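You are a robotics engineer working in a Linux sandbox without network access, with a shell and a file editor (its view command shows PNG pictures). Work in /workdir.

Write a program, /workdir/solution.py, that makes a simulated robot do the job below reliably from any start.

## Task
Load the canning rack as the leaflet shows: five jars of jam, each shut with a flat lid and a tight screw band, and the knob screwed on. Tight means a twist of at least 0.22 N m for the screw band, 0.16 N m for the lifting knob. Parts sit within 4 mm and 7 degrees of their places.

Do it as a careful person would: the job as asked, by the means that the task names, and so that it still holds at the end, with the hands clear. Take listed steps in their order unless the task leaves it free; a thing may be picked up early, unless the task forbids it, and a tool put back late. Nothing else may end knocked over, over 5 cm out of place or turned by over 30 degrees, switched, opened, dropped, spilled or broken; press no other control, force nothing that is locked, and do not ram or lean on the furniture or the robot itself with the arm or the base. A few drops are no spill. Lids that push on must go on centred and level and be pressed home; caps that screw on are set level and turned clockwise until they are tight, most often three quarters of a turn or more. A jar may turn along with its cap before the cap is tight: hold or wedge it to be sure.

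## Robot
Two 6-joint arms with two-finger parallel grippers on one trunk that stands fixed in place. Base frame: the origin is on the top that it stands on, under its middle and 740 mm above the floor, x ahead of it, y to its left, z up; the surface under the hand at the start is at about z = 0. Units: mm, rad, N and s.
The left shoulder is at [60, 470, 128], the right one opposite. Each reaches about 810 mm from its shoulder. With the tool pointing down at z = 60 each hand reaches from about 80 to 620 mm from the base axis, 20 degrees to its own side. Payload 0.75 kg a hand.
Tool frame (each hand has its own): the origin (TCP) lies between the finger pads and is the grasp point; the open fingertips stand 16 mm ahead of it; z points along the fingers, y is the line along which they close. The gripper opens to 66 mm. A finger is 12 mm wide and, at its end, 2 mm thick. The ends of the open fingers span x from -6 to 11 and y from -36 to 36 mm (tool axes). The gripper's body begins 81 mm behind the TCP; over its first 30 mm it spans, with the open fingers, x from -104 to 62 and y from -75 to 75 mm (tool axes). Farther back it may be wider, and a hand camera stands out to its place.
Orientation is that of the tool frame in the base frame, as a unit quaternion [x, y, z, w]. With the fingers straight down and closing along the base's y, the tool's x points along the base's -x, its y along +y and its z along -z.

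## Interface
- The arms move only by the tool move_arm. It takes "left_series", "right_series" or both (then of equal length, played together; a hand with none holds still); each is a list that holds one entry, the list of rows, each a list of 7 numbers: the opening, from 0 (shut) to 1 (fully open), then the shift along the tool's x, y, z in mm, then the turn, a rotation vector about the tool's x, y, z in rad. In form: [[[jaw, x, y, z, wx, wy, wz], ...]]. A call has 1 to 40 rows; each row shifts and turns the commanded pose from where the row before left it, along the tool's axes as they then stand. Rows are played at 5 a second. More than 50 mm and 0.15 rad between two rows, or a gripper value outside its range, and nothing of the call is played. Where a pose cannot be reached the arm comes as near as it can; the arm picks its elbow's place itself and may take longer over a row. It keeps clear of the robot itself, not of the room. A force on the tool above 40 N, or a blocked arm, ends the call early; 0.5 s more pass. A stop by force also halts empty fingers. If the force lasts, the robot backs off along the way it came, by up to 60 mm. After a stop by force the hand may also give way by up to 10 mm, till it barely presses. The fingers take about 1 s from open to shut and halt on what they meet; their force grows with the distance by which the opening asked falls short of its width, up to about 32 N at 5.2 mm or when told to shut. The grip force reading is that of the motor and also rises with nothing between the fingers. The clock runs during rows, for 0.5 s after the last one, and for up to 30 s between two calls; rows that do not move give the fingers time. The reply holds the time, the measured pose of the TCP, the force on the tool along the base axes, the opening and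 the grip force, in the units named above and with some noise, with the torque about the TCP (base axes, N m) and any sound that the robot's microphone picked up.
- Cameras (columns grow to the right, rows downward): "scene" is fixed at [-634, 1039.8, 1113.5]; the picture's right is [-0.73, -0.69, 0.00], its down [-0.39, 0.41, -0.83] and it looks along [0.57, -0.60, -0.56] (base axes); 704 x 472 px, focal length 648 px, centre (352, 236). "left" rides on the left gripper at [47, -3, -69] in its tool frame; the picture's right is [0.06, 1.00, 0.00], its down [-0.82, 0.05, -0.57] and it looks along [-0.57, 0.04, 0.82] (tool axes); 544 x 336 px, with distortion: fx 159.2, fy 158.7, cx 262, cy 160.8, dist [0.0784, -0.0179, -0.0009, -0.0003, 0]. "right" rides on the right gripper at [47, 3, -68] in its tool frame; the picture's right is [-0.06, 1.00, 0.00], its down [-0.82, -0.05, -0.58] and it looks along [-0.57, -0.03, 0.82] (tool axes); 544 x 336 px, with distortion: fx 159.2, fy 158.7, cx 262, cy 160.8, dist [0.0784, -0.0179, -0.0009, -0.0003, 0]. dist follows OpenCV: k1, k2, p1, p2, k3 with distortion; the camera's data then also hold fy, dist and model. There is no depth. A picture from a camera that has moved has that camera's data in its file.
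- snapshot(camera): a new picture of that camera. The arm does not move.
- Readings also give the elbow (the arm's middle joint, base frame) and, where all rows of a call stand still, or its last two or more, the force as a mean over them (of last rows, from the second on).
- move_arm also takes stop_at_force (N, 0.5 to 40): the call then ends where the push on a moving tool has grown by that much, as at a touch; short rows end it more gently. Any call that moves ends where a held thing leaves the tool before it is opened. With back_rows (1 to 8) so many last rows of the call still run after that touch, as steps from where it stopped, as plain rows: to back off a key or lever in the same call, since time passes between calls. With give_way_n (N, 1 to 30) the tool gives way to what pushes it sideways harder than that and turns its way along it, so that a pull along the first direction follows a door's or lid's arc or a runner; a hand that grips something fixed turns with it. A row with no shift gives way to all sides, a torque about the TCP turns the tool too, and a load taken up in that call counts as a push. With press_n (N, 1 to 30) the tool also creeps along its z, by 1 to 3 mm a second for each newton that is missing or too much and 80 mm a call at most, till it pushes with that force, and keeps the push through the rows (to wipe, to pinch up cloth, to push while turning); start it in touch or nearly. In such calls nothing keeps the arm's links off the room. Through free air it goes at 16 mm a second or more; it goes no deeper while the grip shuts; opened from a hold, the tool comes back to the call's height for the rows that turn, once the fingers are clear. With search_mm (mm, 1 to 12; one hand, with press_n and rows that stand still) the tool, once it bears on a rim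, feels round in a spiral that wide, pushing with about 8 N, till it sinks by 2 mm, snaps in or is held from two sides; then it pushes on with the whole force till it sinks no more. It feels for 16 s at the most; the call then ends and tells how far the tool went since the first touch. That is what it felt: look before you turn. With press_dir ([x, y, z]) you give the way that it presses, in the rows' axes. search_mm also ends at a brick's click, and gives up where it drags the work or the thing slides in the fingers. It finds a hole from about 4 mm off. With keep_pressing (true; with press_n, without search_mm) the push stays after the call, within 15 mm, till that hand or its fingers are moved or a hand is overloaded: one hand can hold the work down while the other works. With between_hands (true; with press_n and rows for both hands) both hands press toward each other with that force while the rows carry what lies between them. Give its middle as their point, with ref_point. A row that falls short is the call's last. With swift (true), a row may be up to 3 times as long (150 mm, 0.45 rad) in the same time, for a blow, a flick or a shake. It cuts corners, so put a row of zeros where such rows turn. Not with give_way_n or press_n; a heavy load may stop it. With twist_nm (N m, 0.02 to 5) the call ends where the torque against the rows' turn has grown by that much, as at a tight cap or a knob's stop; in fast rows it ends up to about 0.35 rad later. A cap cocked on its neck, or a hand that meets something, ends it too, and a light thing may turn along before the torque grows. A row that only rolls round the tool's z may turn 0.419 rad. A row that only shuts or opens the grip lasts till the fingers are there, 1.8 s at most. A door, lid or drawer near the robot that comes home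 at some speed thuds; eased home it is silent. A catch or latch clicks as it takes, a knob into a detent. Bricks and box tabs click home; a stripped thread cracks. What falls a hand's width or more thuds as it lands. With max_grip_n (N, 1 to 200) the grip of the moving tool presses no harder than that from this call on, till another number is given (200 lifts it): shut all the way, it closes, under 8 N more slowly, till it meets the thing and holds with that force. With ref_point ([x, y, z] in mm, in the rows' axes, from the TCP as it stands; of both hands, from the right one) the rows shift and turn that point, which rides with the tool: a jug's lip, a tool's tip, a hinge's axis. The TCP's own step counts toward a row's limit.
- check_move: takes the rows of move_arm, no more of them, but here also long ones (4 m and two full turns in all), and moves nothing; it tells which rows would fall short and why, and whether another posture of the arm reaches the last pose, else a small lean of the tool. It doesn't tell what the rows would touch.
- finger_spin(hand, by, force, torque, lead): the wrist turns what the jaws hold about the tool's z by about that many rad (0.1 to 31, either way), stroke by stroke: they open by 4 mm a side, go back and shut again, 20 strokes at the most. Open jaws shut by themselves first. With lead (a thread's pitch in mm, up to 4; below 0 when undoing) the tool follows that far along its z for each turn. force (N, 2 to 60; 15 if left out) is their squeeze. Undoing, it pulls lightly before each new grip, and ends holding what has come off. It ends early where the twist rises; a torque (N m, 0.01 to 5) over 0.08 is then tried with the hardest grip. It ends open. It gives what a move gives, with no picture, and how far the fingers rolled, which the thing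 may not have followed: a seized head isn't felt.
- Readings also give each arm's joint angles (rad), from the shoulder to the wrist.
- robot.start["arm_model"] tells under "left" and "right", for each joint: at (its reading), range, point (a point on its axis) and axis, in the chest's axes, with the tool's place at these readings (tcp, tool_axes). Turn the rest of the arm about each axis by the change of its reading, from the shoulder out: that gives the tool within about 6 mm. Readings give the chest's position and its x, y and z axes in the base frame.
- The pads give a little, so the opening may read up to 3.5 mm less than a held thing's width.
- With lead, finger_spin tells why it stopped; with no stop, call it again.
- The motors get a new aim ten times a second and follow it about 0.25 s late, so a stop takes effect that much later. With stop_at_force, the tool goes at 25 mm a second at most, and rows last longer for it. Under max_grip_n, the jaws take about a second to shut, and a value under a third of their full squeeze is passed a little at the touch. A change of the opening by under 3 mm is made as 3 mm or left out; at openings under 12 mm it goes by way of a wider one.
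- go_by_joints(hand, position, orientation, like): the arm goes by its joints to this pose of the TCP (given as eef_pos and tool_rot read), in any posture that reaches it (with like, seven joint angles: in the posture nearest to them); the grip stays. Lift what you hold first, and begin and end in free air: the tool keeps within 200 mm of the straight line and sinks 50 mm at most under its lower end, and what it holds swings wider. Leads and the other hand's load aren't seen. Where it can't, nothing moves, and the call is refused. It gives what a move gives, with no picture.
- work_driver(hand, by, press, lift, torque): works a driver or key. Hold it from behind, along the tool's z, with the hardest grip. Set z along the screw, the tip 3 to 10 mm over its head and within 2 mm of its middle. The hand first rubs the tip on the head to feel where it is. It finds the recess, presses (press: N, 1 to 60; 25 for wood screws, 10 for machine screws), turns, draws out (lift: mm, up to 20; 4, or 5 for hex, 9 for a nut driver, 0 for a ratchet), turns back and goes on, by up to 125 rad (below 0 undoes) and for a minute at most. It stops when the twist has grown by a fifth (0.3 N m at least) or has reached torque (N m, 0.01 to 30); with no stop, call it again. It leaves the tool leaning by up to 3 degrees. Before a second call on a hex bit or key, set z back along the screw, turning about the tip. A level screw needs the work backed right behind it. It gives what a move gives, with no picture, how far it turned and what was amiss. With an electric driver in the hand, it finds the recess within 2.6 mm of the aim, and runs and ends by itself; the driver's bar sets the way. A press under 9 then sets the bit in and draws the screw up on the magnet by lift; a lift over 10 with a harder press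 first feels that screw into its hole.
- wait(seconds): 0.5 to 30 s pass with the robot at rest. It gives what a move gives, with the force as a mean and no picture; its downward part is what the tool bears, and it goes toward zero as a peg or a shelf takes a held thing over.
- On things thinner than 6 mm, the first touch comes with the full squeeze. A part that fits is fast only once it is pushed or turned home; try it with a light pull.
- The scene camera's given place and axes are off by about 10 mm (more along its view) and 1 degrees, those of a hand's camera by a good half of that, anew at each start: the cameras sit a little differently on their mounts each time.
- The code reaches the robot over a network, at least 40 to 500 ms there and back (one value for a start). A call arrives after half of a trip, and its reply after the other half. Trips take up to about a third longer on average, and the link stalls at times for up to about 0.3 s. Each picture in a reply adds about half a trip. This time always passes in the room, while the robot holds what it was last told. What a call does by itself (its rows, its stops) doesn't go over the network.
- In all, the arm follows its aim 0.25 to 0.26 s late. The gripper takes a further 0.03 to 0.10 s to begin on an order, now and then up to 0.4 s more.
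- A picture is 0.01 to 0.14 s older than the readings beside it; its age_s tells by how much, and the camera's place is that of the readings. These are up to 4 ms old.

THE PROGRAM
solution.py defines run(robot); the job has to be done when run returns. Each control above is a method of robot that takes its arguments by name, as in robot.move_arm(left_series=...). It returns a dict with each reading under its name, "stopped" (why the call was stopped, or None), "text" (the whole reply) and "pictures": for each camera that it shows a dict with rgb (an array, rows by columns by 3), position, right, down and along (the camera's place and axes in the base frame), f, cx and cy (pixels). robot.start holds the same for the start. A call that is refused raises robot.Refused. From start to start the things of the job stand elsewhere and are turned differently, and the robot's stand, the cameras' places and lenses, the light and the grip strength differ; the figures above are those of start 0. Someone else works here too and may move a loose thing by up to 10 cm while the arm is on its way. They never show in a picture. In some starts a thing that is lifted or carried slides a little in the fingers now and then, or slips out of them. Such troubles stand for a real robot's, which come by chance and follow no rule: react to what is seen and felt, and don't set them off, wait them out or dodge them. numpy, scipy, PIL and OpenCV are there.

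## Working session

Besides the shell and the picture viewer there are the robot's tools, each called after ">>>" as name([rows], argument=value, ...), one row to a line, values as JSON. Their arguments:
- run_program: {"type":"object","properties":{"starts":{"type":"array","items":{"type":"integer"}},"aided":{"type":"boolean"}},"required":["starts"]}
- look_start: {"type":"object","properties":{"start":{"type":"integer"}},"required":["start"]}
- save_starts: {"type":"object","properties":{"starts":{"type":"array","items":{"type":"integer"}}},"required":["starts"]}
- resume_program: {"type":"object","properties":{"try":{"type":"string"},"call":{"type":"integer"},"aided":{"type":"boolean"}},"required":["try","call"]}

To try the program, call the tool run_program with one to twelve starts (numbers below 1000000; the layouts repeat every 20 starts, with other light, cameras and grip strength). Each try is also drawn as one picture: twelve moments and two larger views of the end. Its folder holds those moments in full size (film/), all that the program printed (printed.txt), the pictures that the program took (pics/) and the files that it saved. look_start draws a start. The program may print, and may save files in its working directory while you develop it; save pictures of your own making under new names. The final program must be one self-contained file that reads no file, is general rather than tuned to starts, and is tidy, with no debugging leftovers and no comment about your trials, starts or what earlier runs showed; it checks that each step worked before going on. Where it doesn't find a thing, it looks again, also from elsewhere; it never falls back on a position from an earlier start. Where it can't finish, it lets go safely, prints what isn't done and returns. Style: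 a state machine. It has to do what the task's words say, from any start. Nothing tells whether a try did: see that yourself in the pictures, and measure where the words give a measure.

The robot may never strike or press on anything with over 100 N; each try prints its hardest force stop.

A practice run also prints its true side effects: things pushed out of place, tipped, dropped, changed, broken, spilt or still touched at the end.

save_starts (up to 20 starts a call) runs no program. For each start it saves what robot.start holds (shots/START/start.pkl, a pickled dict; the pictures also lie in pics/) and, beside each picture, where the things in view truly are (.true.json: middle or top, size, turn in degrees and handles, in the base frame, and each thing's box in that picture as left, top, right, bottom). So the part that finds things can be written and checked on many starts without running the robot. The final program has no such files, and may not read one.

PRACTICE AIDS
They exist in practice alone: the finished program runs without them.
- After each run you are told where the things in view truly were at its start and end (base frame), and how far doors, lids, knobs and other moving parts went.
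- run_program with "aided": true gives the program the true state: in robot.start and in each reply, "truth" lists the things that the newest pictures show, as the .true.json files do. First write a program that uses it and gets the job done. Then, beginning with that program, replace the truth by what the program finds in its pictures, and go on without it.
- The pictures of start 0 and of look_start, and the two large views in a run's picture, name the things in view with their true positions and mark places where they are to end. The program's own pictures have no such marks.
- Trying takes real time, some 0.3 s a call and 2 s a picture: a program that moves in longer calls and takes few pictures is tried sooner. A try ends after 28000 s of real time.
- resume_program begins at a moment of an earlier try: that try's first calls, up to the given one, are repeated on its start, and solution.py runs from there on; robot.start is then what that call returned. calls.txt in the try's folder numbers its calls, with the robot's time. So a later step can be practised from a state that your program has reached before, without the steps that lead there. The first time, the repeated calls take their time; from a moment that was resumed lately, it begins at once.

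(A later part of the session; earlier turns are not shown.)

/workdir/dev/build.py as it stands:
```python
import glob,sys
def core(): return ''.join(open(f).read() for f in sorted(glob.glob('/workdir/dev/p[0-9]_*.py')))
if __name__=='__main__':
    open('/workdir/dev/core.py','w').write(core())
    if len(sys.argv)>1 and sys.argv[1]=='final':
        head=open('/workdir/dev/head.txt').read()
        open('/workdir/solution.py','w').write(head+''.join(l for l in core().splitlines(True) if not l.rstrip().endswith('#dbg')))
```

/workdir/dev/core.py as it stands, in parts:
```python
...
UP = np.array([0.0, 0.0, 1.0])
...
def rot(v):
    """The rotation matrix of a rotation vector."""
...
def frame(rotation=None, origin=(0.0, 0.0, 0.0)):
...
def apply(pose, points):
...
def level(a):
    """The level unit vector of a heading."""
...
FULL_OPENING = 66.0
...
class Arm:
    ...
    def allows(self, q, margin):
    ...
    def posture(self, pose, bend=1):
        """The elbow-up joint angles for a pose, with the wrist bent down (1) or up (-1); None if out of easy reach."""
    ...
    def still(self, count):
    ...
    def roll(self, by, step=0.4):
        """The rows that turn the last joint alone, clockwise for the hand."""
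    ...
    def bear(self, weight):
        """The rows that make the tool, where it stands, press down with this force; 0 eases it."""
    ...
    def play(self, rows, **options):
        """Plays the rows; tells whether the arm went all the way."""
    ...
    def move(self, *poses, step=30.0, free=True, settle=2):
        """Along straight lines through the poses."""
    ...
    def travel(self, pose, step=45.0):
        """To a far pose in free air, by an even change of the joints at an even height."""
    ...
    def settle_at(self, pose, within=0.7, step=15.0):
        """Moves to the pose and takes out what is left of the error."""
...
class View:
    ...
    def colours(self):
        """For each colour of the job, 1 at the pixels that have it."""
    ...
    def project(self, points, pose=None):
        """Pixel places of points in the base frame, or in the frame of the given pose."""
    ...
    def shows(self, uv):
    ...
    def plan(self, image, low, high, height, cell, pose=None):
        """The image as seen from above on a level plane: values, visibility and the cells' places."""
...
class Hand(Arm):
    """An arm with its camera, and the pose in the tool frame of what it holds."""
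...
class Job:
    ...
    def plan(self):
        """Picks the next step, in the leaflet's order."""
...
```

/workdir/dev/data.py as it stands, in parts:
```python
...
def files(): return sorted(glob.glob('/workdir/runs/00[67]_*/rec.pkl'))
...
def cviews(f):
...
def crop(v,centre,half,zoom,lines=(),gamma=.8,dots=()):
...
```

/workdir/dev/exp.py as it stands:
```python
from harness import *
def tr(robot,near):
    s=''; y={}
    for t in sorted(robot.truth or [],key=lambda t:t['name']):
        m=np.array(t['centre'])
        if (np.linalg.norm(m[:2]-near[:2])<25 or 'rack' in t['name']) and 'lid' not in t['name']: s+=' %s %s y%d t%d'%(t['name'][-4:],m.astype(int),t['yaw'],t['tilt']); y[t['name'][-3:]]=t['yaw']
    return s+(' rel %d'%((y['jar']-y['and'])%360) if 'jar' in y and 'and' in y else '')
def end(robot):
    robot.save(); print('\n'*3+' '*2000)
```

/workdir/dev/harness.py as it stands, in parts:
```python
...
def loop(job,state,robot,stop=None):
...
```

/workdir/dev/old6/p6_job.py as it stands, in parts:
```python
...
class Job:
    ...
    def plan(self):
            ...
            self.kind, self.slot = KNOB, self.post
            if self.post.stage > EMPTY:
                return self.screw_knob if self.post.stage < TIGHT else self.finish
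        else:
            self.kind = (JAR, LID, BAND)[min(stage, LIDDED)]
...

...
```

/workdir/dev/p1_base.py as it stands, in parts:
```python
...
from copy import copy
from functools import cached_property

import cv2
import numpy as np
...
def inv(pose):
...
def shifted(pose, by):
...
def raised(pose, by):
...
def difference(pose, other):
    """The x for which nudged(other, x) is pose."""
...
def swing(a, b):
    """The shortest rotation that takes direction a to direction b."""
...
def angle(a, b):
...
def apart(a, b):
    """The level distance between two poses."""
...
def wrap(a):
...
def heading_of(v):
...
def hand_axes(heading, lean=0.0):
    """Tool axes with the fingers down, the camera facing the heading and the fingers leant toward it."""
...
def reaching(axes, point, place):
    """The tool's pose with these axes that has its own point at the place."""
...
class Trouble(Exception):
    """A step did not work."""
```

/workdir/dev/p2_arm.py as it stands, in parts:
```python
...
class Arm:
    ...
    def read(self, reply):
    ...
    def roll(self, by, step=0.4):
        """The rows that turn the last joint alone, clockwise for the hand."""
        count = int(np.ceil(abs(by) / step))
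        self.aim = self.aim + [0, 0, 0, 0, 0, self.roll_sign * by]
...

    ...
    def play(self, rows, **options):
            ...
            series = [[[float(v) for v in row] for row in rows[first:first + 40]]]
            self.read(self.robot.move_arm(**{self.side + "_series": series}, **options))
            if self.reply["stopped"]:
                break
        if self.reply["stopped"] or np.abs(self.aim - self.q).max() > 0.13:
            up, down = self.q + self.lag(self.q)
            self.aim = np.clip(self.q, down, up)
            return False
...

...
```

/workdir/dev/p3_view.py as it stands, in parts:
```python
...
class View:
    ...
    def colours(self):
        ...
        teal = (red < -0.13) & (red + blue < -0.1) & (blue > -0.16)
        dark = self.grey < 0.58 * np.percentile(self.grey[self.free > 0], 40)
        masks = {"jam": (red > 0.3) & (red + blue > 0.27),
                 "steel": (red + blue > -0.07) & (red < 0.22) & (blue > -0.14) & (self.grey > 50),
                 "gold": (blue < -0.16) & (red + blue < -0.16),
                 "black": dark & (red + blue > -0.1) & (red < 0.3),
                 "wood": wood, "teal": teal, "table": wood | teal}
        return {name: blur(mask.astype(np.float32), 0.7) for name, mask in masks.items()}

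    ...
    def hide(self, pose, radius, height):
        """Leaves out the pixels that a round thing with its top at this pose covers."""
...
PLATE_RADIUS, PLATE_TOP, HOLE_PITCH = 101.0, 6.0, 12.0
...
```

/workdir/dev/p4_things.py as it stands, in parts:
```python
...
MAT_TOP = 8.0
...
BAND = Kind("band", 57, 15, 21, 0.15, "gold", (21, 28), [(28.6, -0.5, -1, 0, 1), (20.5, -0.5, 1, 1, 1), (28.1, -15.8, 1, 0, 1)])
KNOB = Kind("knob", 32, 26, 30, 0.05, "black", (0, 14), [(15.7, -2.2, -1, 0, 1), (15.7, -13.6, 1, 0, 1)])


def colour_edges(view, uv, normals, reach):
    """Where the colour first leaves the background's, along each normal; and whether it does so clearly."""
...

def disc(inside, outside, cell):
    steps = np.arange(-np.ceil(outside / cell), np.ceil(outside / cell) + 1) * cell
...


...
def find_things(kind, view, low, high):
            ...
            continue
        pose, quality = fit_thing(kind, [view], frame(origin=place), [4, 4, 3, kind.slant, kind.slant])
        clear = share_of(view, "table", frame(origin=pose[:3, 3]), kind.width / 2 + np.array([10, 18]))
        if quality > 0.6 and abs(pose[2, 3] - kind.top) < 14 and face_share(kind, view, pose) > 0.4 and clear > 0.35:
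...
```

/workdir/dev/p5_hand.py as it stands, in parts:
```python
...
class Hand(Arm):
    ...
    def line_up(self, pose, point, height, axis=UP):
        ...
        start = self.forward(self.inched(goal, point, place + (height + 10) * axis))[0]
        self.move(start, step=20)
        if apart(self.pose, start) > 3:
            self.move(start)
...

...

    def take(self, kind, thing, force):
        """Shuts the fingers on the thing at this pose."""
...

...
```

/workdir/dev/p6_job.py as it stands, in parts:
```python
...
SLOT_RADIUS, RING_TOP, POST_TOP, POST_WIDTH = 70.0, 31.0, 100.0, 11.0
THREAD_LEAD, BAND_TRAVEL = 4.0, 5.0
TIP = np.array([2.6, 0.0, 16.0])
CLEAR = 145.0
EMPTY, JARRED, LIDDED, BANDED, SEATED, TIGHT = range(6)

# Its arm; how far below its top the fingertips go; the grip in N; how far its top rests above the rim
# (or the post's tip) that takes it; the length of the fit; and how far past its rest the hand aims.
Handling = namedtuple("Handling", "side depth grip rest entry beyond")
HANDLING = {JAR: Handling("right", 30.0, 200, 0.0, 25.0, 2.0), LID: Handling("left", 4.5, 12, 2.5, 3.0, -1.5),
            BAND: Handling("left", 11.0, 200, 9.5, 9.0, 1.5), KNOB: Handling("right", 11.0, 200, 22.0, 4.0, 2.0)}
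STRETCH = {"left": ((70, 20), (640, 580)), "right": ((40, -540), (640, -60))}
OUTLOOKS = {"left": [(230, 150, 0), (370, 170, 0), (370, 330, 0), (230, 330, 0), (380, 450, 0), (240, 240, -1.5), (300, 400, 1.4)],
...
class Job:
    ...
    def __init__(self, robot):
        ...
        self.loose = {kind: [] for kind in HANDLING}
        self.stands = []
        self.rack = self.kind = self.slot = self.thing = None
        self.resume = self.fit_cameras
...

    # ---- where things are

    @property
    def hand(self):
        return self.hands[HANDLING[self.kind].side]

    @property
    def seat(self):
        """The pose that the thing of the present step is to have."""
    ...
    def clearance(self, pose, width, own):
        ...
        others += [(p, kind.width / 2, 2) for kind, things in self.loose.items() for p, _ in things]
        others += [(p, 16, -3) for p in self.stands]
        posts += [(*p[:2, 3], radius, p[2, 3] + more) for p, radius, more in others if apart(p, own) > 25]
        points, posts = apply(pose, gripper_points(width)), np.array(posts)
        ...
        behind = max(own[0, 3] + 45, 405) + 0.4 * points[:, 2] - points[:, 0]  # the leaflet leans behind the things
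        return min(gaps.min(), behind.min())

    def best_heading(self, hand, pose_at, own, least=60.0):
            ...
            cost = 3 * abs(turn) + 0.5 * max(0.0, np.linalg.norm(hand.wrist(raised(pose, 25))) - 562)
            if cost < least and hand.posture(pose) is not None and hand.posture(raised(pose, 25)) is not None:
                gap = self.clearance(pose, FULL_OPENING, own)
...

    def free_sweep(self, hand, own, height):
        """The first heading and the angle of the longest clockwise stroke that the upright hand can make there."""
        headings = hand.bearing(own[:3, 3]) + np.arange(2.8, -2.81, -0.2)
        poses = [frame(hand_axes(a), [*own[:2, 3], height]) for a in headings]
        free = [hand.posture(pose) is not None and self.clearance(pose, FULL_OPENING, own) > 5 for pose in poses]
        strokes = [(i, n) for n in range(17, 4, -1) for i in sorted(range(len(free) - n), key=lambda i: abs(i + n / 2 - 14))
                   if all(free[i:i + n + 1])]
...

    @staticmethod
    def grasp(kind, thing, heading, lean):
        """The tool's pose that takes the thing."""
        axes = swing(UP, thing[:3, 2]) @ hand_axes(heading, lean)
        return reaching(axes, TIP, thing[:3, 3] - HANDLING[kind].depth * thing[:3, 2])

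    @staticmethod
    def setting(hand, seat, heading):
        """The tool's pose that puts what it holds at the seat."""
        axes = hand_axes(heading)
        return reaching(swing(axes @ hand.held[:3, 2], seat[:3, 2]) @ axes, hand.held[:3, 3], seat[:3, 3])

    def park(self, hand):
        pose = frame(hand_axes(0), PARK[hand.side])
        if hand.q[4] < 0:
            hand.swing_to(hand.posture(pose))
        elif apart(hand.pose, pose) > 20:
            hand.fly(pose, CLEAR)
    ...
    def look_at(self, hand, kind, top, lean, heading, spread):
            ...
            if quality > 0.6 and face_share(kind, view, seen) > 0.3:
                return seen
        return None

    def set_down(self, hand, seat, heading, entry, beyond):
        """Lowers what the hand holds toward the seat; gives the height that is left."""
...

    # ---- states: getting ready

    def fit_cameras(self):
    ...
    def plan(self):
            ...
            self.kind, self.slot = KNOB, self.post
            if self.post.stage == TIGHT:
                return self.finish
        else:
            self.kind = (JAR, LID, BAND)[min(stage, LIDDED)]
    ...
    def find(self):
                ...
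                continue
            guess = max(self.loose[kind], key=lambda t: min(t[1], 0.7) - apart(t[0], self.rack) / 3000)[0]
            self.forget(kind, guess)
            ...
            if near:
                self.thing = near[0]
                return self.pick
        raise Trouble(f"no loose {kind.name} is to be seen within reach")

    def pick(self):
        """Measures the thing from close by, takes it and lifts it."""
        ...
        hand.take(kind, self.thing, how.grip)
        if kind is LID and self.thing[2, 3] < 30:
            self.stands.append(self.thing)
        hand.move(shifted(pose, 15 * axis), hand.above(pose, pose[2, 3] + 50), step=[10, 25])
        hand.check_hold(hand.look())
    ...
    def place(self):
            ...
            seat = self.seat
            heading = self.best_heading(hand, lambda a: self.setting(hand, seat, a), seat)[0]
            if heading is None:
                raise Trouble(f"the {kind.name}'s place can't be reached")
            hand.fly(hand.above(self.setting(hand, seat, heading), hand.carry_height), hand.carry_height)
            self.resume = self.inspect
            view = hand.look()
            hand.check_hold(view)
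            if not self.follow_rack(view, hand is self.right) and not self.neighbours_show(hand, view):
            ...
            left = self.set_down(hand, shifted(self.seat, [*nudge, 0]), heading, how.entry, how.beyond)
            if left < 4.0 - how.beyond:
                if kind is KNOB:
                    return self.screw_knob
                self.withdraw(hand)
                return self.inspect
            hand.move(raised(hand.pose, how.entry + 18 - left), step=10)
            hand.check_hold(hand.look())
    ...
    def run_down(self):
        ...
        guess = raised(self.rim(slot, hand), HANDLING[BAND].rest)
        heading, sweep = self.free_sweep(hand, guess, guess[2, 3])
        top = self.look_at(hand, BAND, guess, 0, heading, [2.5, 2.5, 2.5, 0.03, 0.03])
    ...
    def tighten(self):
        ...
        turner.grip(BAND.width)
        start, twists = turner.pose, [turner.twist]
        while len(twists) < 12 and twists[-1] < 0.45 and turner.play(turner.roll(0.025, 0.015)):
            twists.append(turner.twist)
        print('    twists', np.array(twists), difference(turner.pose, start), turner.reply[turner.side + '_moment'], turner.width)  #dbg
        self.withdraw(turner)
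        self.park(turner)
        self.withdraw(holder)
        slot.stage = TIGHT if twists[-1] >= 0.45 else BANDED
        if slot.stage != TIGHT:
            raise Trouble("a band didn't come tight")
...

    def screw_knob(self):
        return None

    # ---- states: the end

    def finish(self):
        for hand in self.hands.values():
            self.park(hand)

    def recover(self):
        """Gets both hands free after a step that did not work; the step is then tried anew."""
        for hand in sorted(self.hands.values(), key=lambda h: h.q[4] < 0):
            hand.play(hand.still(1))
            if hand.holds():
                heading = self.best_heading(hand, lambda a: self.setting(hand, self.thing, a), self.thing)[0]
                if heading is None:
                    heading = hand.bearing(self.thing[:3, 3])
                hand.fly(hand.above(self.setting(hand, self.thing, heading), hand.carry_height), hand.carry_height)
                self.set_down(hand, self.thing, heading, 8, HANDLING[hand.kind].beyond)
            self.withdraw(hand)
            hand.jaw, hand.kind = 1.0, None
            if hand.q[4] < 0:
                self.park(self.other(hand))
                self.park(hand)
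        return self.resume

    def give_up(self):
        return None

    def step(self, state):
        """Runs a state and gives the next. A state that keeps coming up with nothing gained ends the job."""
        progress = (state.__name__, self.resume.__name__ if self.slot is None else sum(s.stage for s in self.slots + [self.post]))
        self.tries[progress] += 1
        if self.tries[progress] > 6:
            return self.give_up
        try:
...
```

View /workdir/v/a.png

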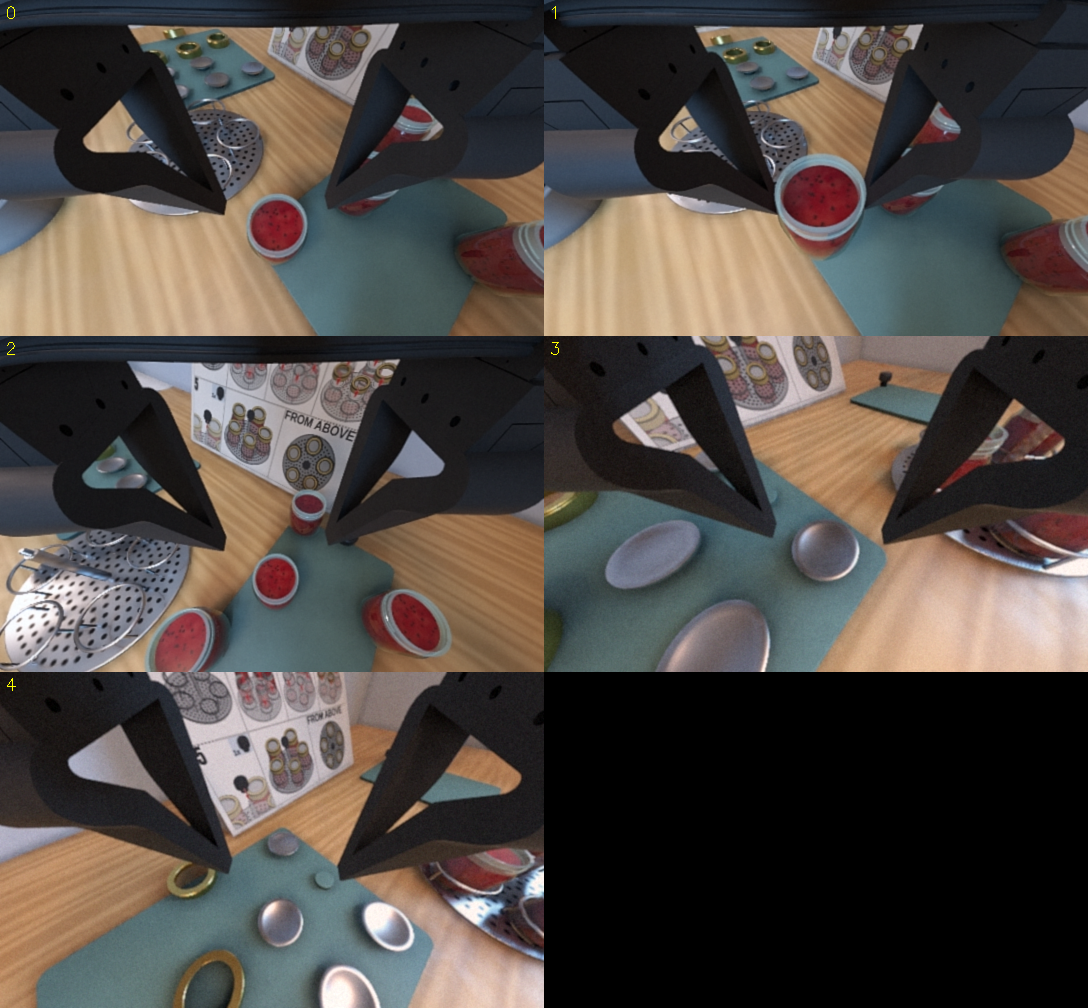

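```bash
cd /workdir; python3 - <<'E'
import sys,glob,re; sys.path.insert(0,'dev')
from rec import *
from collections import Counter
C=Counter()
for d in sorted(glob.glob('runs/017_*')):
    log=read_log(d)
    for i,(n,k,r) in enumerate(log[1:]):
        for l in r['text'].split('\n'):
            if not re.match(r'(time|left_|right_|chest)',l): C[re.sub(r'-?[\d.]+','N',l)[:170]]+=1
            if 'reach' in l and '67' not in d: print(d,k['n'],k['tag'],l[:200])
    del log
for l,c in C.most_common(30): print(c,l)
E
```

```text
1975 right joints allow a turn about the tool's z of: [N, N]
1184 left joints allow a turn about the tool's z of: [N, N]
686 taken
37 right hand out of reach, approached as far as the arm can: row N (row N: the arm would meet the robot's body; short by N mm and N rad)
```

```bash
cd /workdir; python3 - <<'E'
def sub(p,*pairs):
    s=open(p).read()
    for a,b in pairs:
        assert s.count(a)==1,(p,a,s.count(a))
        s=s.replace(a,b)
    open(p,'w').write(s)
open('/workdir/dev/ed.py','w').write('''def sub(p,*pairs):
    p='/workdir/dev/'+p; s=open(p).read()
    for a,b in pairs:
        assert s.count(a)==1,(p,a,s.count(a))
        s=s.replace(a,b)
    open(p,'w').write(s)
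''')
D='/workdir/dev/'
sub(D+'p2_arm.py',
("""            self.read(self.robot.move_arm(**{self.side + "_series": series}, **options))
            if self.reply["stopped"]:
                break
        if self.reply["stopped"] or np.abs(self.aim - self.q).max() > 0.13:
""","""            self.read(self.robot.move_arm(**{self.side + "_series": series}, **options))
            stopped = self.reply["stopped"] or "out of reach" in self.reply["text"]
            if stopped:
                break
        if stopped or np.abs(self.aim - self.q).max() > 0.13:
"""))
sub(D+'p4_things.py',
("""def disc(inside""",'''def fit_knob(views, middle):
    """The pose of the knob near a place, whichever way up it rests, and how well its shape covers the black there."""
    patches = [(view.eye, *view.plan(view.colours["black"], middle - 36, middle + 36, middle[2], 1.0)[:2]) for view in views]

    def pose_of(x):
        axes = rot(x[3] * np.cross(UP, level(x[4])))
        return frame(axes, middle + x[:3] + 10 * axes[:, 2])

    def match(x):
        both, either, pose = 0.0, 1.0, pose_of(x)
        for eye, black, seen in patches:
            shape = np.zeros(black.shape, np.uint8)
            for part in KNOB_PARTS:
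                rays = apply(pose, part) - eye
                cells = (eye + rays * (middle[2] - eye[2]) / rays[:, 2:] - middle + 36)[:, 1::-1]
                cv2.fillConvexPoly(shape, cv2.convexHull((16 * cells).astype(np.int32)), 1, shift=4)
            both, either = both + (shape * black)[seen].sum(), either + np.maximum(shape, black)[seen].sum()
        return both / either

    draws, fits = np.random.default_rng(0), []
    for tilt in (0, np.pi / 2, np.pi):
        spread = np.array([4, 4, 3, 0.3 * np.sin(tilt), 0.4])
        x = max(([0, 0, 0, tilt, a] for a in np.arange(0, 6.2, 0.3)), key=match)
        for width in (1, 0.7, 0.5, 0.3, 0.2, 0.1):
            x = max([x, *(x + width * spread * draws.normal(size=(50, 5)))], key=match)
        fits.append((pose_of(x), match(x) - 0.01 * tilt))
    return max(fits, key=lambda f: f[1])


def disc(inside'''),
("""(15.7, -13.6, 1, 0, 1)])
""","""(15.7, -13.6, 1, 0, 1)])
KNOB_PARTS = [np.vstack([radius * RADIAL[::3] + height * UP for radius, height in rings])
              for rings in ([(13.5, 0), (15.5, -2), (15.5, -12), (8, -17)], [(8, -17), (8, -26)])]
"""))
E
python3 dev/build.py; cat > dev/t1.py <<'E'
from data import *
import time
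ims=[];lab=[]
for f in files():
    n=int(f.split('start')[1].split('/')[0])
    if n not in (20,21,26,30): continue
    V,T,r=cviews(f)
    if n==20: 
        c=np.array([509,-401,16.])
        t0=[t for t in T if t['name']=='canning rack'][0]; c=c+np.r_[(t0['c']-t0['centre'])[:2],0]
    else: c=[t for t in T if 'knob' in t['name']][0]['c']
    L=[]
    for v in V:
        uv=v.project(c)
        if v.side=='right' and v.shows(uv) and (uv>20).all() and (uv<v.size-20).all(): L.append((np.linalg.norm(v.eye-c),v))
    L.sort(key=lambda t:t[0])
    for d,v in L[:4]:
        P=[p for p in likely_places(KNOB,v,(40,-540),(640,-60),22)]
        if not P: print(n,d,'none'); continue
        p=min(P,key=lambda p:np.linalg.norm(p-c)); t=time.time()
        pose,m=fit_knob([v],p); s,q=fit_thing(KNOB,[v],frame(origin=p+8*UP),[4,4,3,.05,.05])
        print(n,round(d),len(P),apply(pose,-13*UP)-c,pose[:3,2],'%.2f'%m,'std %.2f'%q,'%.2fs'%(time.time()-t))
        ims.append(crop(v,c,36,4,[v.project(part,pose) for part in KNOB_PARTS])); lab.append('%d d%d'%(n,d))
    pose,m=fit_knob([v for d,v in L[:3]],c); print('   all',apply(pose,-13*UP)-c,pose[:3,2],'%.2f'%m)
sheet(ims,'v/a.png',4,labels=lab)
E
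python3 dev/t1.py
```

```text
20 219 2 [ 2.32 -4.01 -7.19] [0. 0. 1.] 0.84 std 0.59 0.10s
20 262 1 [-1.51 -5.13 -1.06] [ 0.9   0.42 -0.1 ] 0.79 std 0.49 0.09s
20 267 2 [ 2.55 -3.78 -9.27] [0. 0. 1.] 0.82 std 0.71 0.10s
20 385 2 [-4.28  4.59  7.09] [ 0.11 -0.98 -0.14] 0.78 std 0.70 0.10s
   all [ 3.34 -3.28 -7.05] [ 0.19 -0.98 -0.07] 0.83
21 177 2 [ 3.63 -0.41 -7.45] [0. 0. 1.] 0.86 std 0.88 0.10s
21 196 2 [ 1.94 -3.24 -5.57] [0. 0. 1.] 0.85 std 0.93 0.10s
21 235 1 [ 2.54 -0.93 -7.64] [0. 0. 1.] 0.85 std 0.89 0.10s
21 235 3 [ 3.07  0.29 -7.23] [0. 0. 1.] 0.85 std 0.91 0.10s
   all [ 1.6  -0.99 -1.94] [0. 0. 1.] 0.84
26 174 3 [ 1.    0.36 -1.26] [0. 0. 1.] 0.81 std 1.00 0.10s
26 223 2 [ 1.43 -2.15 -2.41] [0. 0. 1.] 0.86 std 0.93 0.10s
26 228 1 [ 0.74  0.35 -2.61] [0. 0. 1.] 0.77 std 1.00 0.10s
26 258 1 [ 6.19 -7.14 -2.72] [-0.37  0.88  0.29] 0.82 std 1.00 0.10s
   all [ 0.28 -0.09  0.38] [0. 0. 1.] 0.81
30 267 1 [-1.7   0.03  0.04] [0. 0. 1.] 0.86 std 1.00 0.10s
30 277 2 [-0.77 -0.45 -0.99] [0. 0. 1.] 0.86 std 1.00 0.10s
30 381 2 [-6.39  1.16  5.5 ] [0. 0. 1.] 0.81 std 1.00 0.10s
30 512 7 [-14.49   5.21  16.01] [-0.96 -0.19  0.21] 0.76 std 0.87 0.10s
   all [-0.93 -0.28 -1.34] [0. 0. 1.] 0.84
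```

View /workdir/v/a.png

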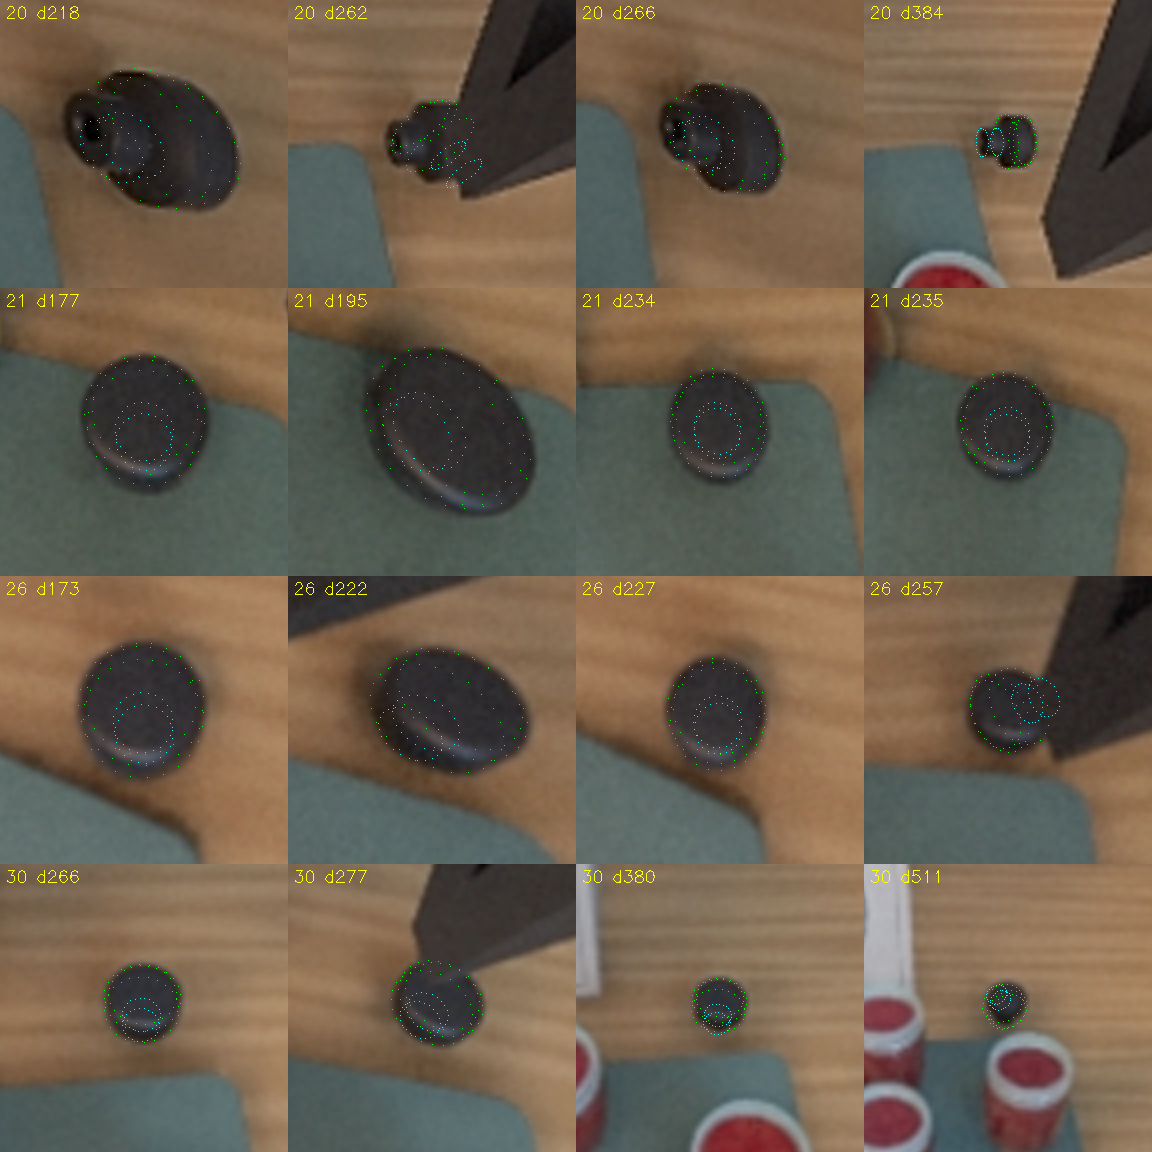

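```bash
cd /workdir; python3 - <<'E'
import sys; sys.path.insert(0,'/workdir/dev')
from ed import sub
sub('p4_things.py',
("""        pose, quality = fit_thing(kind, [view], frame(origin=place), [4, 4, 3, kind.slant, kind.slant])
""","""        if kind is KNOB:
            pose, quality = frame(origin=place), fit_knob([view], place - 6 * UP)[1]
        else:
            pose, quality = fit_thing(kind, [view], frame(origin=place), [4, 4, 3, kind.slant, kind.slant])
"""),
('KNOB = Kind("knob", 32, 26, 30, 0.05','KNOB = Kind("knob", 32, 26, 26, 0.05'),
("""    patches = [(view.eye, *view.plan(view.colours["black"], middle - 36, middle + 36, middle[2], 1.0)[:2]) for view in views]
""","""    patches = [(view.eye, *view.plan(view.colours["dull"], middle - 36, middle + 36, middle[2], 1.0)[:2]) for view in views]
"""))
sub('p3_view.py',
("""        dark = self.grey < 0.58 * np.percentile(self.grey[self.free > 0], 40)
""","""        light = self.grey / np.percentile(self.grey[self.free > 0], 40)
"""),
("""                 "black": dark & (red + blue > -0.1) & (red < 0.3),
""","""                 "black": (light < 0.58) & (red + blue > -0.1) & (red < 0.3),
                 "dull": (light < 1.0) & (red + blue > -0.1) & (red < 0.3) & ~wood,
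"""))
sub('p5_hand.py',
("""        self.move(start, step=20)
""","""        self.move(start, step=20, settle=3)
"""),
("""    def take(self, kind, thing, force):""",'''    def wring(self, twist, step):
        """Twists what the fingers grip, step by step, until it bears this torque about the upright; tells whether it does."""
        for _ in range(12):
            if not self.play(self.roll(step, step / 2 + 1e-6)):
                break
            about_upright = self.reply[self.side + "_moment"][2]
            print('      twist %.2f %.2f' % (self.twist, about_upright))  #dbg
            if self.twist > 1.5 * twist or (self.twist > twist and about_upright > 0.75 * twist):
                return True
        return False

    def take(self, kind, thing, force):'''))
sub('p6_job.py',
("""# Its arm; how far below its top the fingertips go; the grip in N; how far its top rests above the rim
# (or the post's tip) that takes it; the length of the fit; and how far past its rest the hand aims.
Handling = namedtuple("Handling", "side depth grip rest entry beyond")
HANDLING = {JAR: Handling("right", 30.0, 200, 0.0, 25.0, 2.0), LID: Handling("left", 4.5, 12, 2.5, 3.0, -1.5),
            BAND: Handling("left", 11.0, 200, 9.5, 9.0, 1.5), KNOB: Handling("right", 11.0, 200, 22.0, 4.0, 2.0)}
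""","""# Its arm; how far below its top the fingertips go; the grip in N; how far its top rests above the rim
# (or the post's tip) that takes it; the length of the fit; and how far past its rest the hand aims.
Handling = namedtuple("Handling", "side depth grip rest entry beyond")
HANDLING = {JAR: Handling("right", 30.0, 200, 0.0, 25.0, 2.0), LID: Handling("left", 4.5, 12, 2.5, 3.0, -1.5),
            BAND: Handling("left", 11.0, 200, 9.5, 9.0, 1.5), KNOB: Handling("right", 15.0, 200, 23.5, 3.0, 2.0)}
"""),
("THREAD_LEAD, BAND_TRAVEL = 4.0, 5.0\n","THREAD_LEAD, BAND_TRAVEL, KNOB_TRAVEL = 4.0, 5.0, 7.5\nBAND_TWIST, KNOB_TWIST = 0.52, 0.3  # N m as read, well over what the job asks, since the readings hold friction\n"),
("EMPTY, JARRED, LIDDED, BANDED, SEATED, TIGHT = range(6)","EMPTY, JARRED, LIDDED, STARTED, SEATED, TIGHT = range(6)"),
("""        self.stands = []
""","""        self.taken = {kind: [] for kind in HANDLING}
        self.mishaps = []
"""),
("""        others += [(p, 16, -3) for p in self.stands]
""","""        others += [(p, 16, -3) for p in self.taken[LID]]  # the stands of the lids
"""),
("""        return min(gaps.min(), behind.min())
""","""        body = points[(points - pose[:3, 3]) @ pose[:3, 2] < -50]
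        return min(gaps.min(), behind.min(), body[:, 2].min() - MAT_TOP)
"""),
("""            if cost < least and hand.posture(pose)""","""            cost += 10 * sum(apart(pose, p) < 15 and np.linalg.norm(difference(pose, p)[3:]) < 0.25 for p in self.mishaps)
            if cost < least and hand.posture(pose)"""),
("""    def free_sweep(self, hand, own, height):""","""    def free_sweep(self, hand, own, longest):"""),
("""        poses = [frame(hand_axes(a), [*own[:2, 3], height]) for a in headings]
""","""        poses = [frame(hand_axes(a), own[:3, 3]) for a in headings]
"""),
("for n in range(17, 4, -1)","for n in range(round(longest / 0.2), 4, -1)"),
("self.free_sweep(hand, guess, guess[2, 3])","self.free_sweep(hand, guess, 3.4)"),
("""        axes = swing(UP, thing[:3, 2]) @ hand_axes(heading, lean)
        return reaching(axes, TIP, thing""","""        axes = swing(UP, thing[:3, 2]) @ hand_axes(heading, lean)
        return reaching(axes, TIP * [0.3, 1, 1] if kind is KNOB else TIP, thing"""),
("""            if self.post.stage == TIGHT:
                return self.finish
""","""            if self.post.stage > EMPTY:
                return self.finish if self.post.stage == TIGHT else self.screw_knob
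"""),
("""                self.thing = near[0]
                return self.pick
""","""                self.thing = near[0]
                return self.examine_knob if kind is KNOB else self.pick
"""),
("""    def pick(self):""",'''    def examine_knob(self):
        """Looks at the knob from several sides to tell which way up it rests."""
        hand, middle, views = self.right, self.thing[:3, 3] - 7 * UP, []
        self.forget(KNOB, self.thing)
        for turn in (-1.1, 1.1, 0):
            heading = hand.bearing(middle) + turn
            pose = hand.within_reach(frame(hand_axes(heading), middle - 30 * abs(turn) * level(heading) + 55 * UP))
            if pose is not None and self.clearance(pose, FULL_OPENING, self.thing) > 3:
                hand.travel(pose)
                views.append(hand.look())
        self.thing, quality = fit_knob(views, middle)
        print('    knob', self.thing[:3, 3], self.thing[:3, 2], '%.2f' % quality, len(views))  #dbg
        if quality < 0.65:
            raise Trouble("the knob isn't where it was seen")
        return self.pick if self.thing[2, 2] > 0.85 else self.stand_up

    def stand_up(self):
        """Takes a fallen knob by its head and sets it where a jar stood, turned up by as much as the reach allows."""
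        hand, knob = self.right, self.thing
        tilt, head = angle(knob[:3, 2], UP), apply(knob, -7 * UP)
        way = heading_of(knob[:3, 2]) if tilt < 2.6 else hand.bearing(head) + np.pi
        spots = [p[:3, 3] - JAR.height * UP for p in self.taken[JAR] if angle(p[:3, 2], UP) < 0.01]
        spots.sort(key=lambda p: abs(np.linalg.norm(p - hand.shoulder) - 330))
        for lean, side, spot in product((0.8, 0.68, 0.9, 0), (1, -1), spots):
            pose = reaching(hand_axes(way + np.pi * (side > 0), side * lean), [2.6, 0, 10], head)
            back = shifted(pose, -35 * pose[:3, 2])
            if hand.posture(pose) is None or hand.posture(back) is None or self.clearance(pose, FULL_OPENING, knob) < 0:
                continue
            left = tilt if lean == 0 else 0 if tilt < 2.2 else tilt - np.pi / 2
            axes = rot(left * np.cross(level(hand.bearing(spot)), UP))
            seat = frame(axes, spot - (np.vstack(KNOB_PARTS) @ axes[2]).min() * UP)
            hand.held = inv(pose) @ knob
            heading = self.best_heading(hand, lambda a: self.setting(hand, seat, a), seat)[0]
            if heading is not None:
                break
        else:
            raise Trouble("the fallen knob can't be reached")
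        print('    stand', lean, side, spot, heading)  #dbg
        hand.fly(hand.above(back, CLEAR), CLEAR)
        hand.move(back)
        hand.settle_at(pose, within=1.5, step=10)
        hand.take(KNOB, knob, HANDLING[KNOB].grip)
        hand.fly(raised(self.setting(hand, seat, heading), 25), CLEAR)
        self.set_down(hand, seat, heading, 4, 2)
        self.withdraw(hand)
        self.loose[KNOB].append((seat, 0.7))
        return self.find

    def pick(self):'''),
("""        if kind is LID and self.thing[2, 3] < 30:
            self.stands.append(self.thing)
""","""        if apart(self.thing, self.rack) > PLATE_RADIUS:
            self.taken[kind].append(self.thing)
"""),
("""            heading = self.best_heading(hand, lambda a: self.setting(hand, seat, a), seat)[0]
            if heading is None:
                raise Trouble(f"the {kind.name}'s place can't be reached")
""","""            heading = self.best_heading(hand, lambda a: self.setting(hand, seat, a), seat)[0]
            if heading is None:
                raise Trouble(f"the {kind.name}'s place can't be reached")
            if kind is KNOB:
                heading, sweep = self.free_sweep(hand, seat, 5.2)
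"""),
("""            self.resume = self.inspect
            view = hand.look()
""","""            self.resume = self.plan if kind is KNOB else self.inspect
            view = hand.look()
"""),
("""            if left < 4.0 - how.beyond:
                if kind is KNOB:
                    return self.screw_knob
                self.withdraw(hand)
                return self.inspect
""","""            if kind is KNOB and left < 4.0 and self.thread_takes(hand, sweep):
                slot.stage = STARTED
                self.withdraw(hand)
                return self.plan
            if kind is not KNOB and left < 4.0 - how.beyond:
                self.withdraw(hand)
                return self.inspect
"""),
("""    # ---- states: getting ready
""",'''    @staticmethod
    def thread_takes(hand, sweep):
        """Turns the knob onto the post and tries it with a light pull; if it comes off, the hand turns back."""
        was = hand.pose  #dbg
        hand.play(hand.bear(4) + hand.roll(sweep))
        low = hand.pose[2, 3]
        hand.play(hand.bear(-6) + hand.still(2))
        print('    thread', low - was[2, 3], hand.pose[:3, 3] - was[:3, 3], hand.twist, hand.width)  #dbg
        if not hand.holds():
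            raise Trouble("the knob slipped out of the fingers")
        if hand.pose[2, 3] - low < 2.5:
            return True
        hand.play(hand.roll(-sweep))
        return False

    # ---- states: getting ready
'''),
("""        start, twists = turner.pose, [turner.twist]
        while len(twists) < 12 and twists[-1] < 0.45 and turner.play(turner.roll(0.025, 0.015)):
            twists.append(turner.twist)
        print('    twists', np.array(twists), difference(turner.pose, start), turner.reply[turner.side + '_moment'], turner.width)  #dbg
        self.withdraw(turner)
        self.park(turner)
        self.withdraw(holder)
        slot.stage = TIGHT if twists[-1] >= 0.45 else BANDED
""","""        slot.stage = TIGHT if turner.wring(BAND_TWIST, 0.025) else STARTED
        self.withdraw(turner)
        self.park(turner)
        self.withdraw(holder)
"""),
("""    def screw_knob(self):
        return None
""",'''    def screw_knob(self):
        """Turns the knob down the post with a soft grip that slips before the thread can strip, then twists it tight."""
        hand, tight = self.right, False
        self.park(self.left)
        heading, sweep = self.free_sweep(hand, self.seat, 5.2)
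        for view in self.views_of(hand, self.seat, 0, heading):
            view.hide(self.seat, KNOB.width / 2 + 2, KNOB.height)
            if self.follow_rack(view, True):
                break
        else:
            raise Trouble("the rack doesn't show")
        pose = frame(hand_axes(heading), self.seat[:3, 3] - 5 * UP)
        hand.move(raised(pose, 26))
        for _ in range(9):
            hand.settle_at(pose, within=1.5, step=12)
            hand.grip(KNOB.width, 16)
            was = hand.pose  #dbg
            free = hand.play(hand.roll(sweep), twist_nm=0.13) and hand.twist < 0.13
            print('    stroke', free, hand.width, '%.2f' % hand.twist, hand.q[5], hand.pose[:3, 3] - was[:3, 3], hand.reply['stopped'])  #dbg
            if not free:
                hand.grip(KNOB.width)
                tight = hand.wring(KNOB_TWIST, 0.014)
            hand.let_go()
            if tight:
                break
            hand.play(hand.roll(wrap(heading_of(-hand.pose[:3, 0]) - heading + np.pi) - np.pi))
        hand.move(raised(hand.pose, 40), step=15)
        top, quality = fit_thing(KNOB, [hand.look()], raised(self.seat, -KNOB_TRAVEL / 2), [2.5, 2.5, 4, 0.03, 0.03])
        print('    knob', top[:3, 3], '%.2f' % quality, tight)  #dbg
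        hand.rise(CLEAR + 20)
        if not tight or (quality > 0.6 and top[2, 3] > self.seat[2, 3] - KNOB_TRAVEL / 2):
            raise Trouble("the knob isn't down and tight")
        self.post.stage = TIGHT
        return self.plan
'''))
p='/workdir/dev/p6_job.py'; s=open(p).read().replace('BANDED','STARTED'); open(p,'w').write(s)
sub('p1_base.py',("from functools import cached_property\n","from functools import cached_property\nfrom itertools import product\n"))
E
grep -n "def finish" -A48 dev/p6_job.py | head -5; python3 dev/build.py
```

```text
683:    def finish(self):
684-        for hand in self.hands.values():
685-            self.park(hand)
686-
687-    def recover(self):
```

```bash
cd /workdir; grep -h -E "^    (band|holder [0-9]|hands)" runs/017_start6[23]/printed.txt runs/017_start74/printed.txt | cut -c1-110 | paste - - - | cut -c1-220; python3 - <<'E'
import sys; sys.path.insert(0,'/workdir/dev')
from ed import sub
sub('p2_arm.py',("count = int(np.ceil(abs(by) / step))","count = int(max(1, np.ceil(abs(by) / step)))"))
sub('p6_job.py',
("""            was = hand.pose  #dbg
            free = hand.play""","""            was = hand.pose  #dbg
            start = hand.q[5]
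            free = hand.play"""),
("hand.play(hand.roll(wrap(heading_of(-hand.pose[:3, 0]) - heading + np.pi) - np.pi))","hand.play(hand.roll(hand.roll_sign * (start - hand.q[5])))"),
("""                return seen
        return None
""","""                return seen
            self.follow_rack(view, False)
        return None
"""))
s=open('/workdir/dev/p6_job.py').read()
i=s.index('    def finish(self):')
s=s[:i]+'''    def finish(self):
        """Takes the hands clear."""
        for hand in sorted(self.hands.values(), key=lambda h: h.q[4] < 0):
            self.park(hand)
        print("Done: five jars are shut tight in the rack, and the knob is screwed on.")

    def recover(self):
        """Gets both hands free after a step that did not work; what they hold goes back where it came from."""
        for hand in sorted(self.hands.values(), key=lambda h: h.q[4] < 0):
            hand.play(hand.still(1))
            self.mishaps.append(hand.pose)
            if hand.kind is not None and apart(self.thing, self.rack) > PLATE_RADIUS:
                self.forget(hand.kind, self.thing)
                self.loose[hand.kind].append((self.thing, 1.0))
            if hand.holds():
                heading = self.best_heading(hand, lambda a: self.setting(hand, self.thing, a), self.thing)[0]
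                if heading is None:
                    heading = hand.bearing(self.thing[:3, 3])
                hand.fly(hand.above(self.setting(hand, self.thing, heading), hand.carry_height), hand.carry_height)
                self.set_down(hand, self.thing, heading, 8, HANDLING[hand.kind].beyond)
            self.withdraw(hand)
            hand.jaw, hand.kind = 1.0, None
            if hand.q[4] < 0:
                self.park(self.other(hand))
                self.park(hand)
        return self.resume

    def give_up(self):
        """Lets go, takes the hands clear and prints what isn't done."""
        for hand in sorted(self.hands.values(), key=lambda h: h.q[4] < 0):
            for step in (self.withdraw, Hand.let_go, self.park):
                try:
                    step(hand)
                except self.troubles as trouble:
                    print(f"give_up: {trouble}")
        for stage, what in ((JARRED, "jars aren't in the rack"), (LIDDED, "lids aren't on"), (STARTED, "bands aren't on"), (TIGHT, "bands aren't tight")):
            count = sum(slot.stage < stage for slot in self.slots)
            if count:
                print(f"Not done: {count} of the 5 {what}.")
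        if self.post.stage < TIGHT:
            print("Not done: the knob isn't screwed tight.")

    def step(self, state):
        """Runs a state and gives the next. A state that keeps coming up with nothing gained ends the job."""
        progress = (state.__name__, self.resume.__name__ if self.slot is None else sum(s.stage for s in self.slots + [self.post]))
        self.tries[progress] += 1
        if self.tries[progress] > MOST_TRIES:
            return self.give_up
        try:
            return state()
        except self.troubles as trouble:
            print(f"{state.__name__}: {trouble}")
            print('    TROUBLE')  #dbg
            return self.recover


def run(robot):
    job = Job(robot)
    state = job.fit_cameras
    while state is not None:
        state = job.step(state)
'''
open('/workdir/dev/p6_job.py','w').write(s)
sub('p6_job.py',
("CLEAR = 145.0\n","CLEAR = 145.0\nMOST_TRIES = 8\n"),
("""    # ---- where things are
""","""    @property
    def troubles(self):
        return Trouble, self.left.robot.Refused, np.linalg.LinAlgError

    # ---- where things are
"""),
("key=lambda t: min(t[1], 0.7) - apart(t[0], self.rack) / 3000)","key=lambda t: (t[1] >= 1, min(t[1], 0.7) - apart(t[0], self.rack) / 3000))"))
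E
cat > dev/head.txt <<'E'
"""Loads the canning rack: five jars, a flat lid and a tight screw band on each, and the lifting knob.

The hand cameras first give their own places on the hands and the errors of the joint readings. The right
hand then carries the empty rack to where both arms reach it. Each thing is found, measured from close by,
taken, measured again in the fingers, set in and checked by a picture. One hand holds each jar while the
other twists its band tight. Job is the state machine; a step that did not work is undone and tried anew.
"""
E
python3 dev/build.py
cat > solution.py <<'E'
import sys,os; sys.path.insert(0,'/workdir/dev')
from exp import *
def run(robot):
    robot=Recorder(robot); job=Job(robot)
    def stop(job,state):
        if all(s.stage==JARRED for s in job.slots):
            for s in job.slots: s.stage=TIGHT
    loop(job,job.fit_cameras,robot,stop); print('='*3000)
E
```

```text
    hands (np.float64(10.02841940372015), 'right', np.float64(-1.0999999999999999))	    hands (np.float64(10.02841940372015), 'right', np.float64(-1.0999999999999999))	    holder 54.2 [ 0.26  1.04 -0.1   0.   -0.    0.  
    band [ 2.86 -0.25 -0.02  0.01  0.  ] 0.91	    hands (np.float64(6.779761509345388), 'right', np.float64(-0.9999999999999999))	    holder 53.7 [ 0.84  0.62 -0.33 -0.    0.    0.  ]
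    band [1.46 2.66 0.13 0.02 0.01] 0.88	    hands (np.float64(7.3888929665972825), 'right', np.float64(-2.2999999999999994))	    holder 54.1 [ 0.53  1.22 -0.24 -0.01 -0.   -0.  ]
    band [ 0.33  1.72 -0.72  0.   -0.01] 0.90	    hands (np.float64(9.042563946217104), 'left', np.float64(1.4))	    holder 54.2 [-0.87 -2.36  0.89 -0.   -0.   -0.  ]
    band [ 2.59  0.45  0.31  0.   -0.  ] 0.86	    hands (np.float64(7.666086305351294), 'left', np.float64(1.9999999999999996))	    holder 53.6 [-1.25 -2.03  1.26 -0.    0.   -0.01]
    band [ 0.09  2.15  0.12 -0.   -0.  ] 0.88	    hands (np.float64(11.683555403348608), 'right', np.float64(-1.0999999999999999))	    holder 53.7 [ 0.51  0.94  0.35  0.01 -0.    0.  ]
    band [ 3.18  2.35 -0.52 -0.   -0.  ] 0.87	    hands (np.float64(8.691130039663845), 'right', np.float64(-0.9999999999999999))	    holder 54.1 [-0.02  2.08  1.47  0.    0.    0.  ]
    band [ 1.82  5.08 -0.37  0.    0.  ] 0.88	    hands (np.float64(8.122464206415962), 'right', np.float64(-2.2999999999999994))	    holder 54.1 [ 1.42  1.24  0.83 -0.   -0.   -0.  ]
    band [ 2.42  2.96 -0.86 -0.    0.01] 0.85	    hands (np.float64(6.517117437608077), 'left', np.float64(0.8999999999999999))	    holder 53.8 [-0.8  -0.73  0.86 -0.    0.   -0.01]
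    band [ 2.8   0.64  0.61 -0.01  0.01] 0.86	    hands (np.float64(8.310337798664765), 'left', np.float64(1.4999999999999996))	    holder 53.8 [ 0.36 -2.05  0.58  0.   -0.    0.  ]
    band [ 0.96  0.71  0.93 -0.   -0.  ] 0.83	    hands (np.float64(10.874813017720392), 'right', np.float64(-1.1999999999999997))	    holder 54.0 [ 1.87  1.1  -0.21  0.   -0.   -0.  ]
    band [-0.32  0.13  0.01  0.01  0.  ] 0.81	    hands (np.float64(7.318103828315406), 'right', np.float64(-0.9999999999999999))	    holder 54.0 [ 1.27 -0.1   2.54  0.   -0.   -0.01]
    band [-1.64  0.62 -0.64  0.02  0.  ] 0.87	    hands (np.float64(6.761660803622495), 'right', np.float64(-2.3999999999999995))	    holder 53.4 [ 0.73  1.47 -1.2  -0.    0.    0.  ]
    band [-2.01  1.07 -0.12  0.01 -0.01] 0.86	    hands (np.float64(5.108894019349621), 'left', np.float64(1.5999999999999996))	    holder 54.0 [ 0.53 -0.2   0.56  0.   -0.    0.  ]
    band [ 0.13  1.2   0.71 -0.   -0.  ] 0.89	    hands (np.float64(8.21370776054691), 'left', np.float64(1.7999999999999998))	    holder 53.6 [ 1.99  0.41 -0.16 -0.    0.01  0.01]
    band [ 0.79  1.31  0.3   0.   -0.01] 0.84		
```

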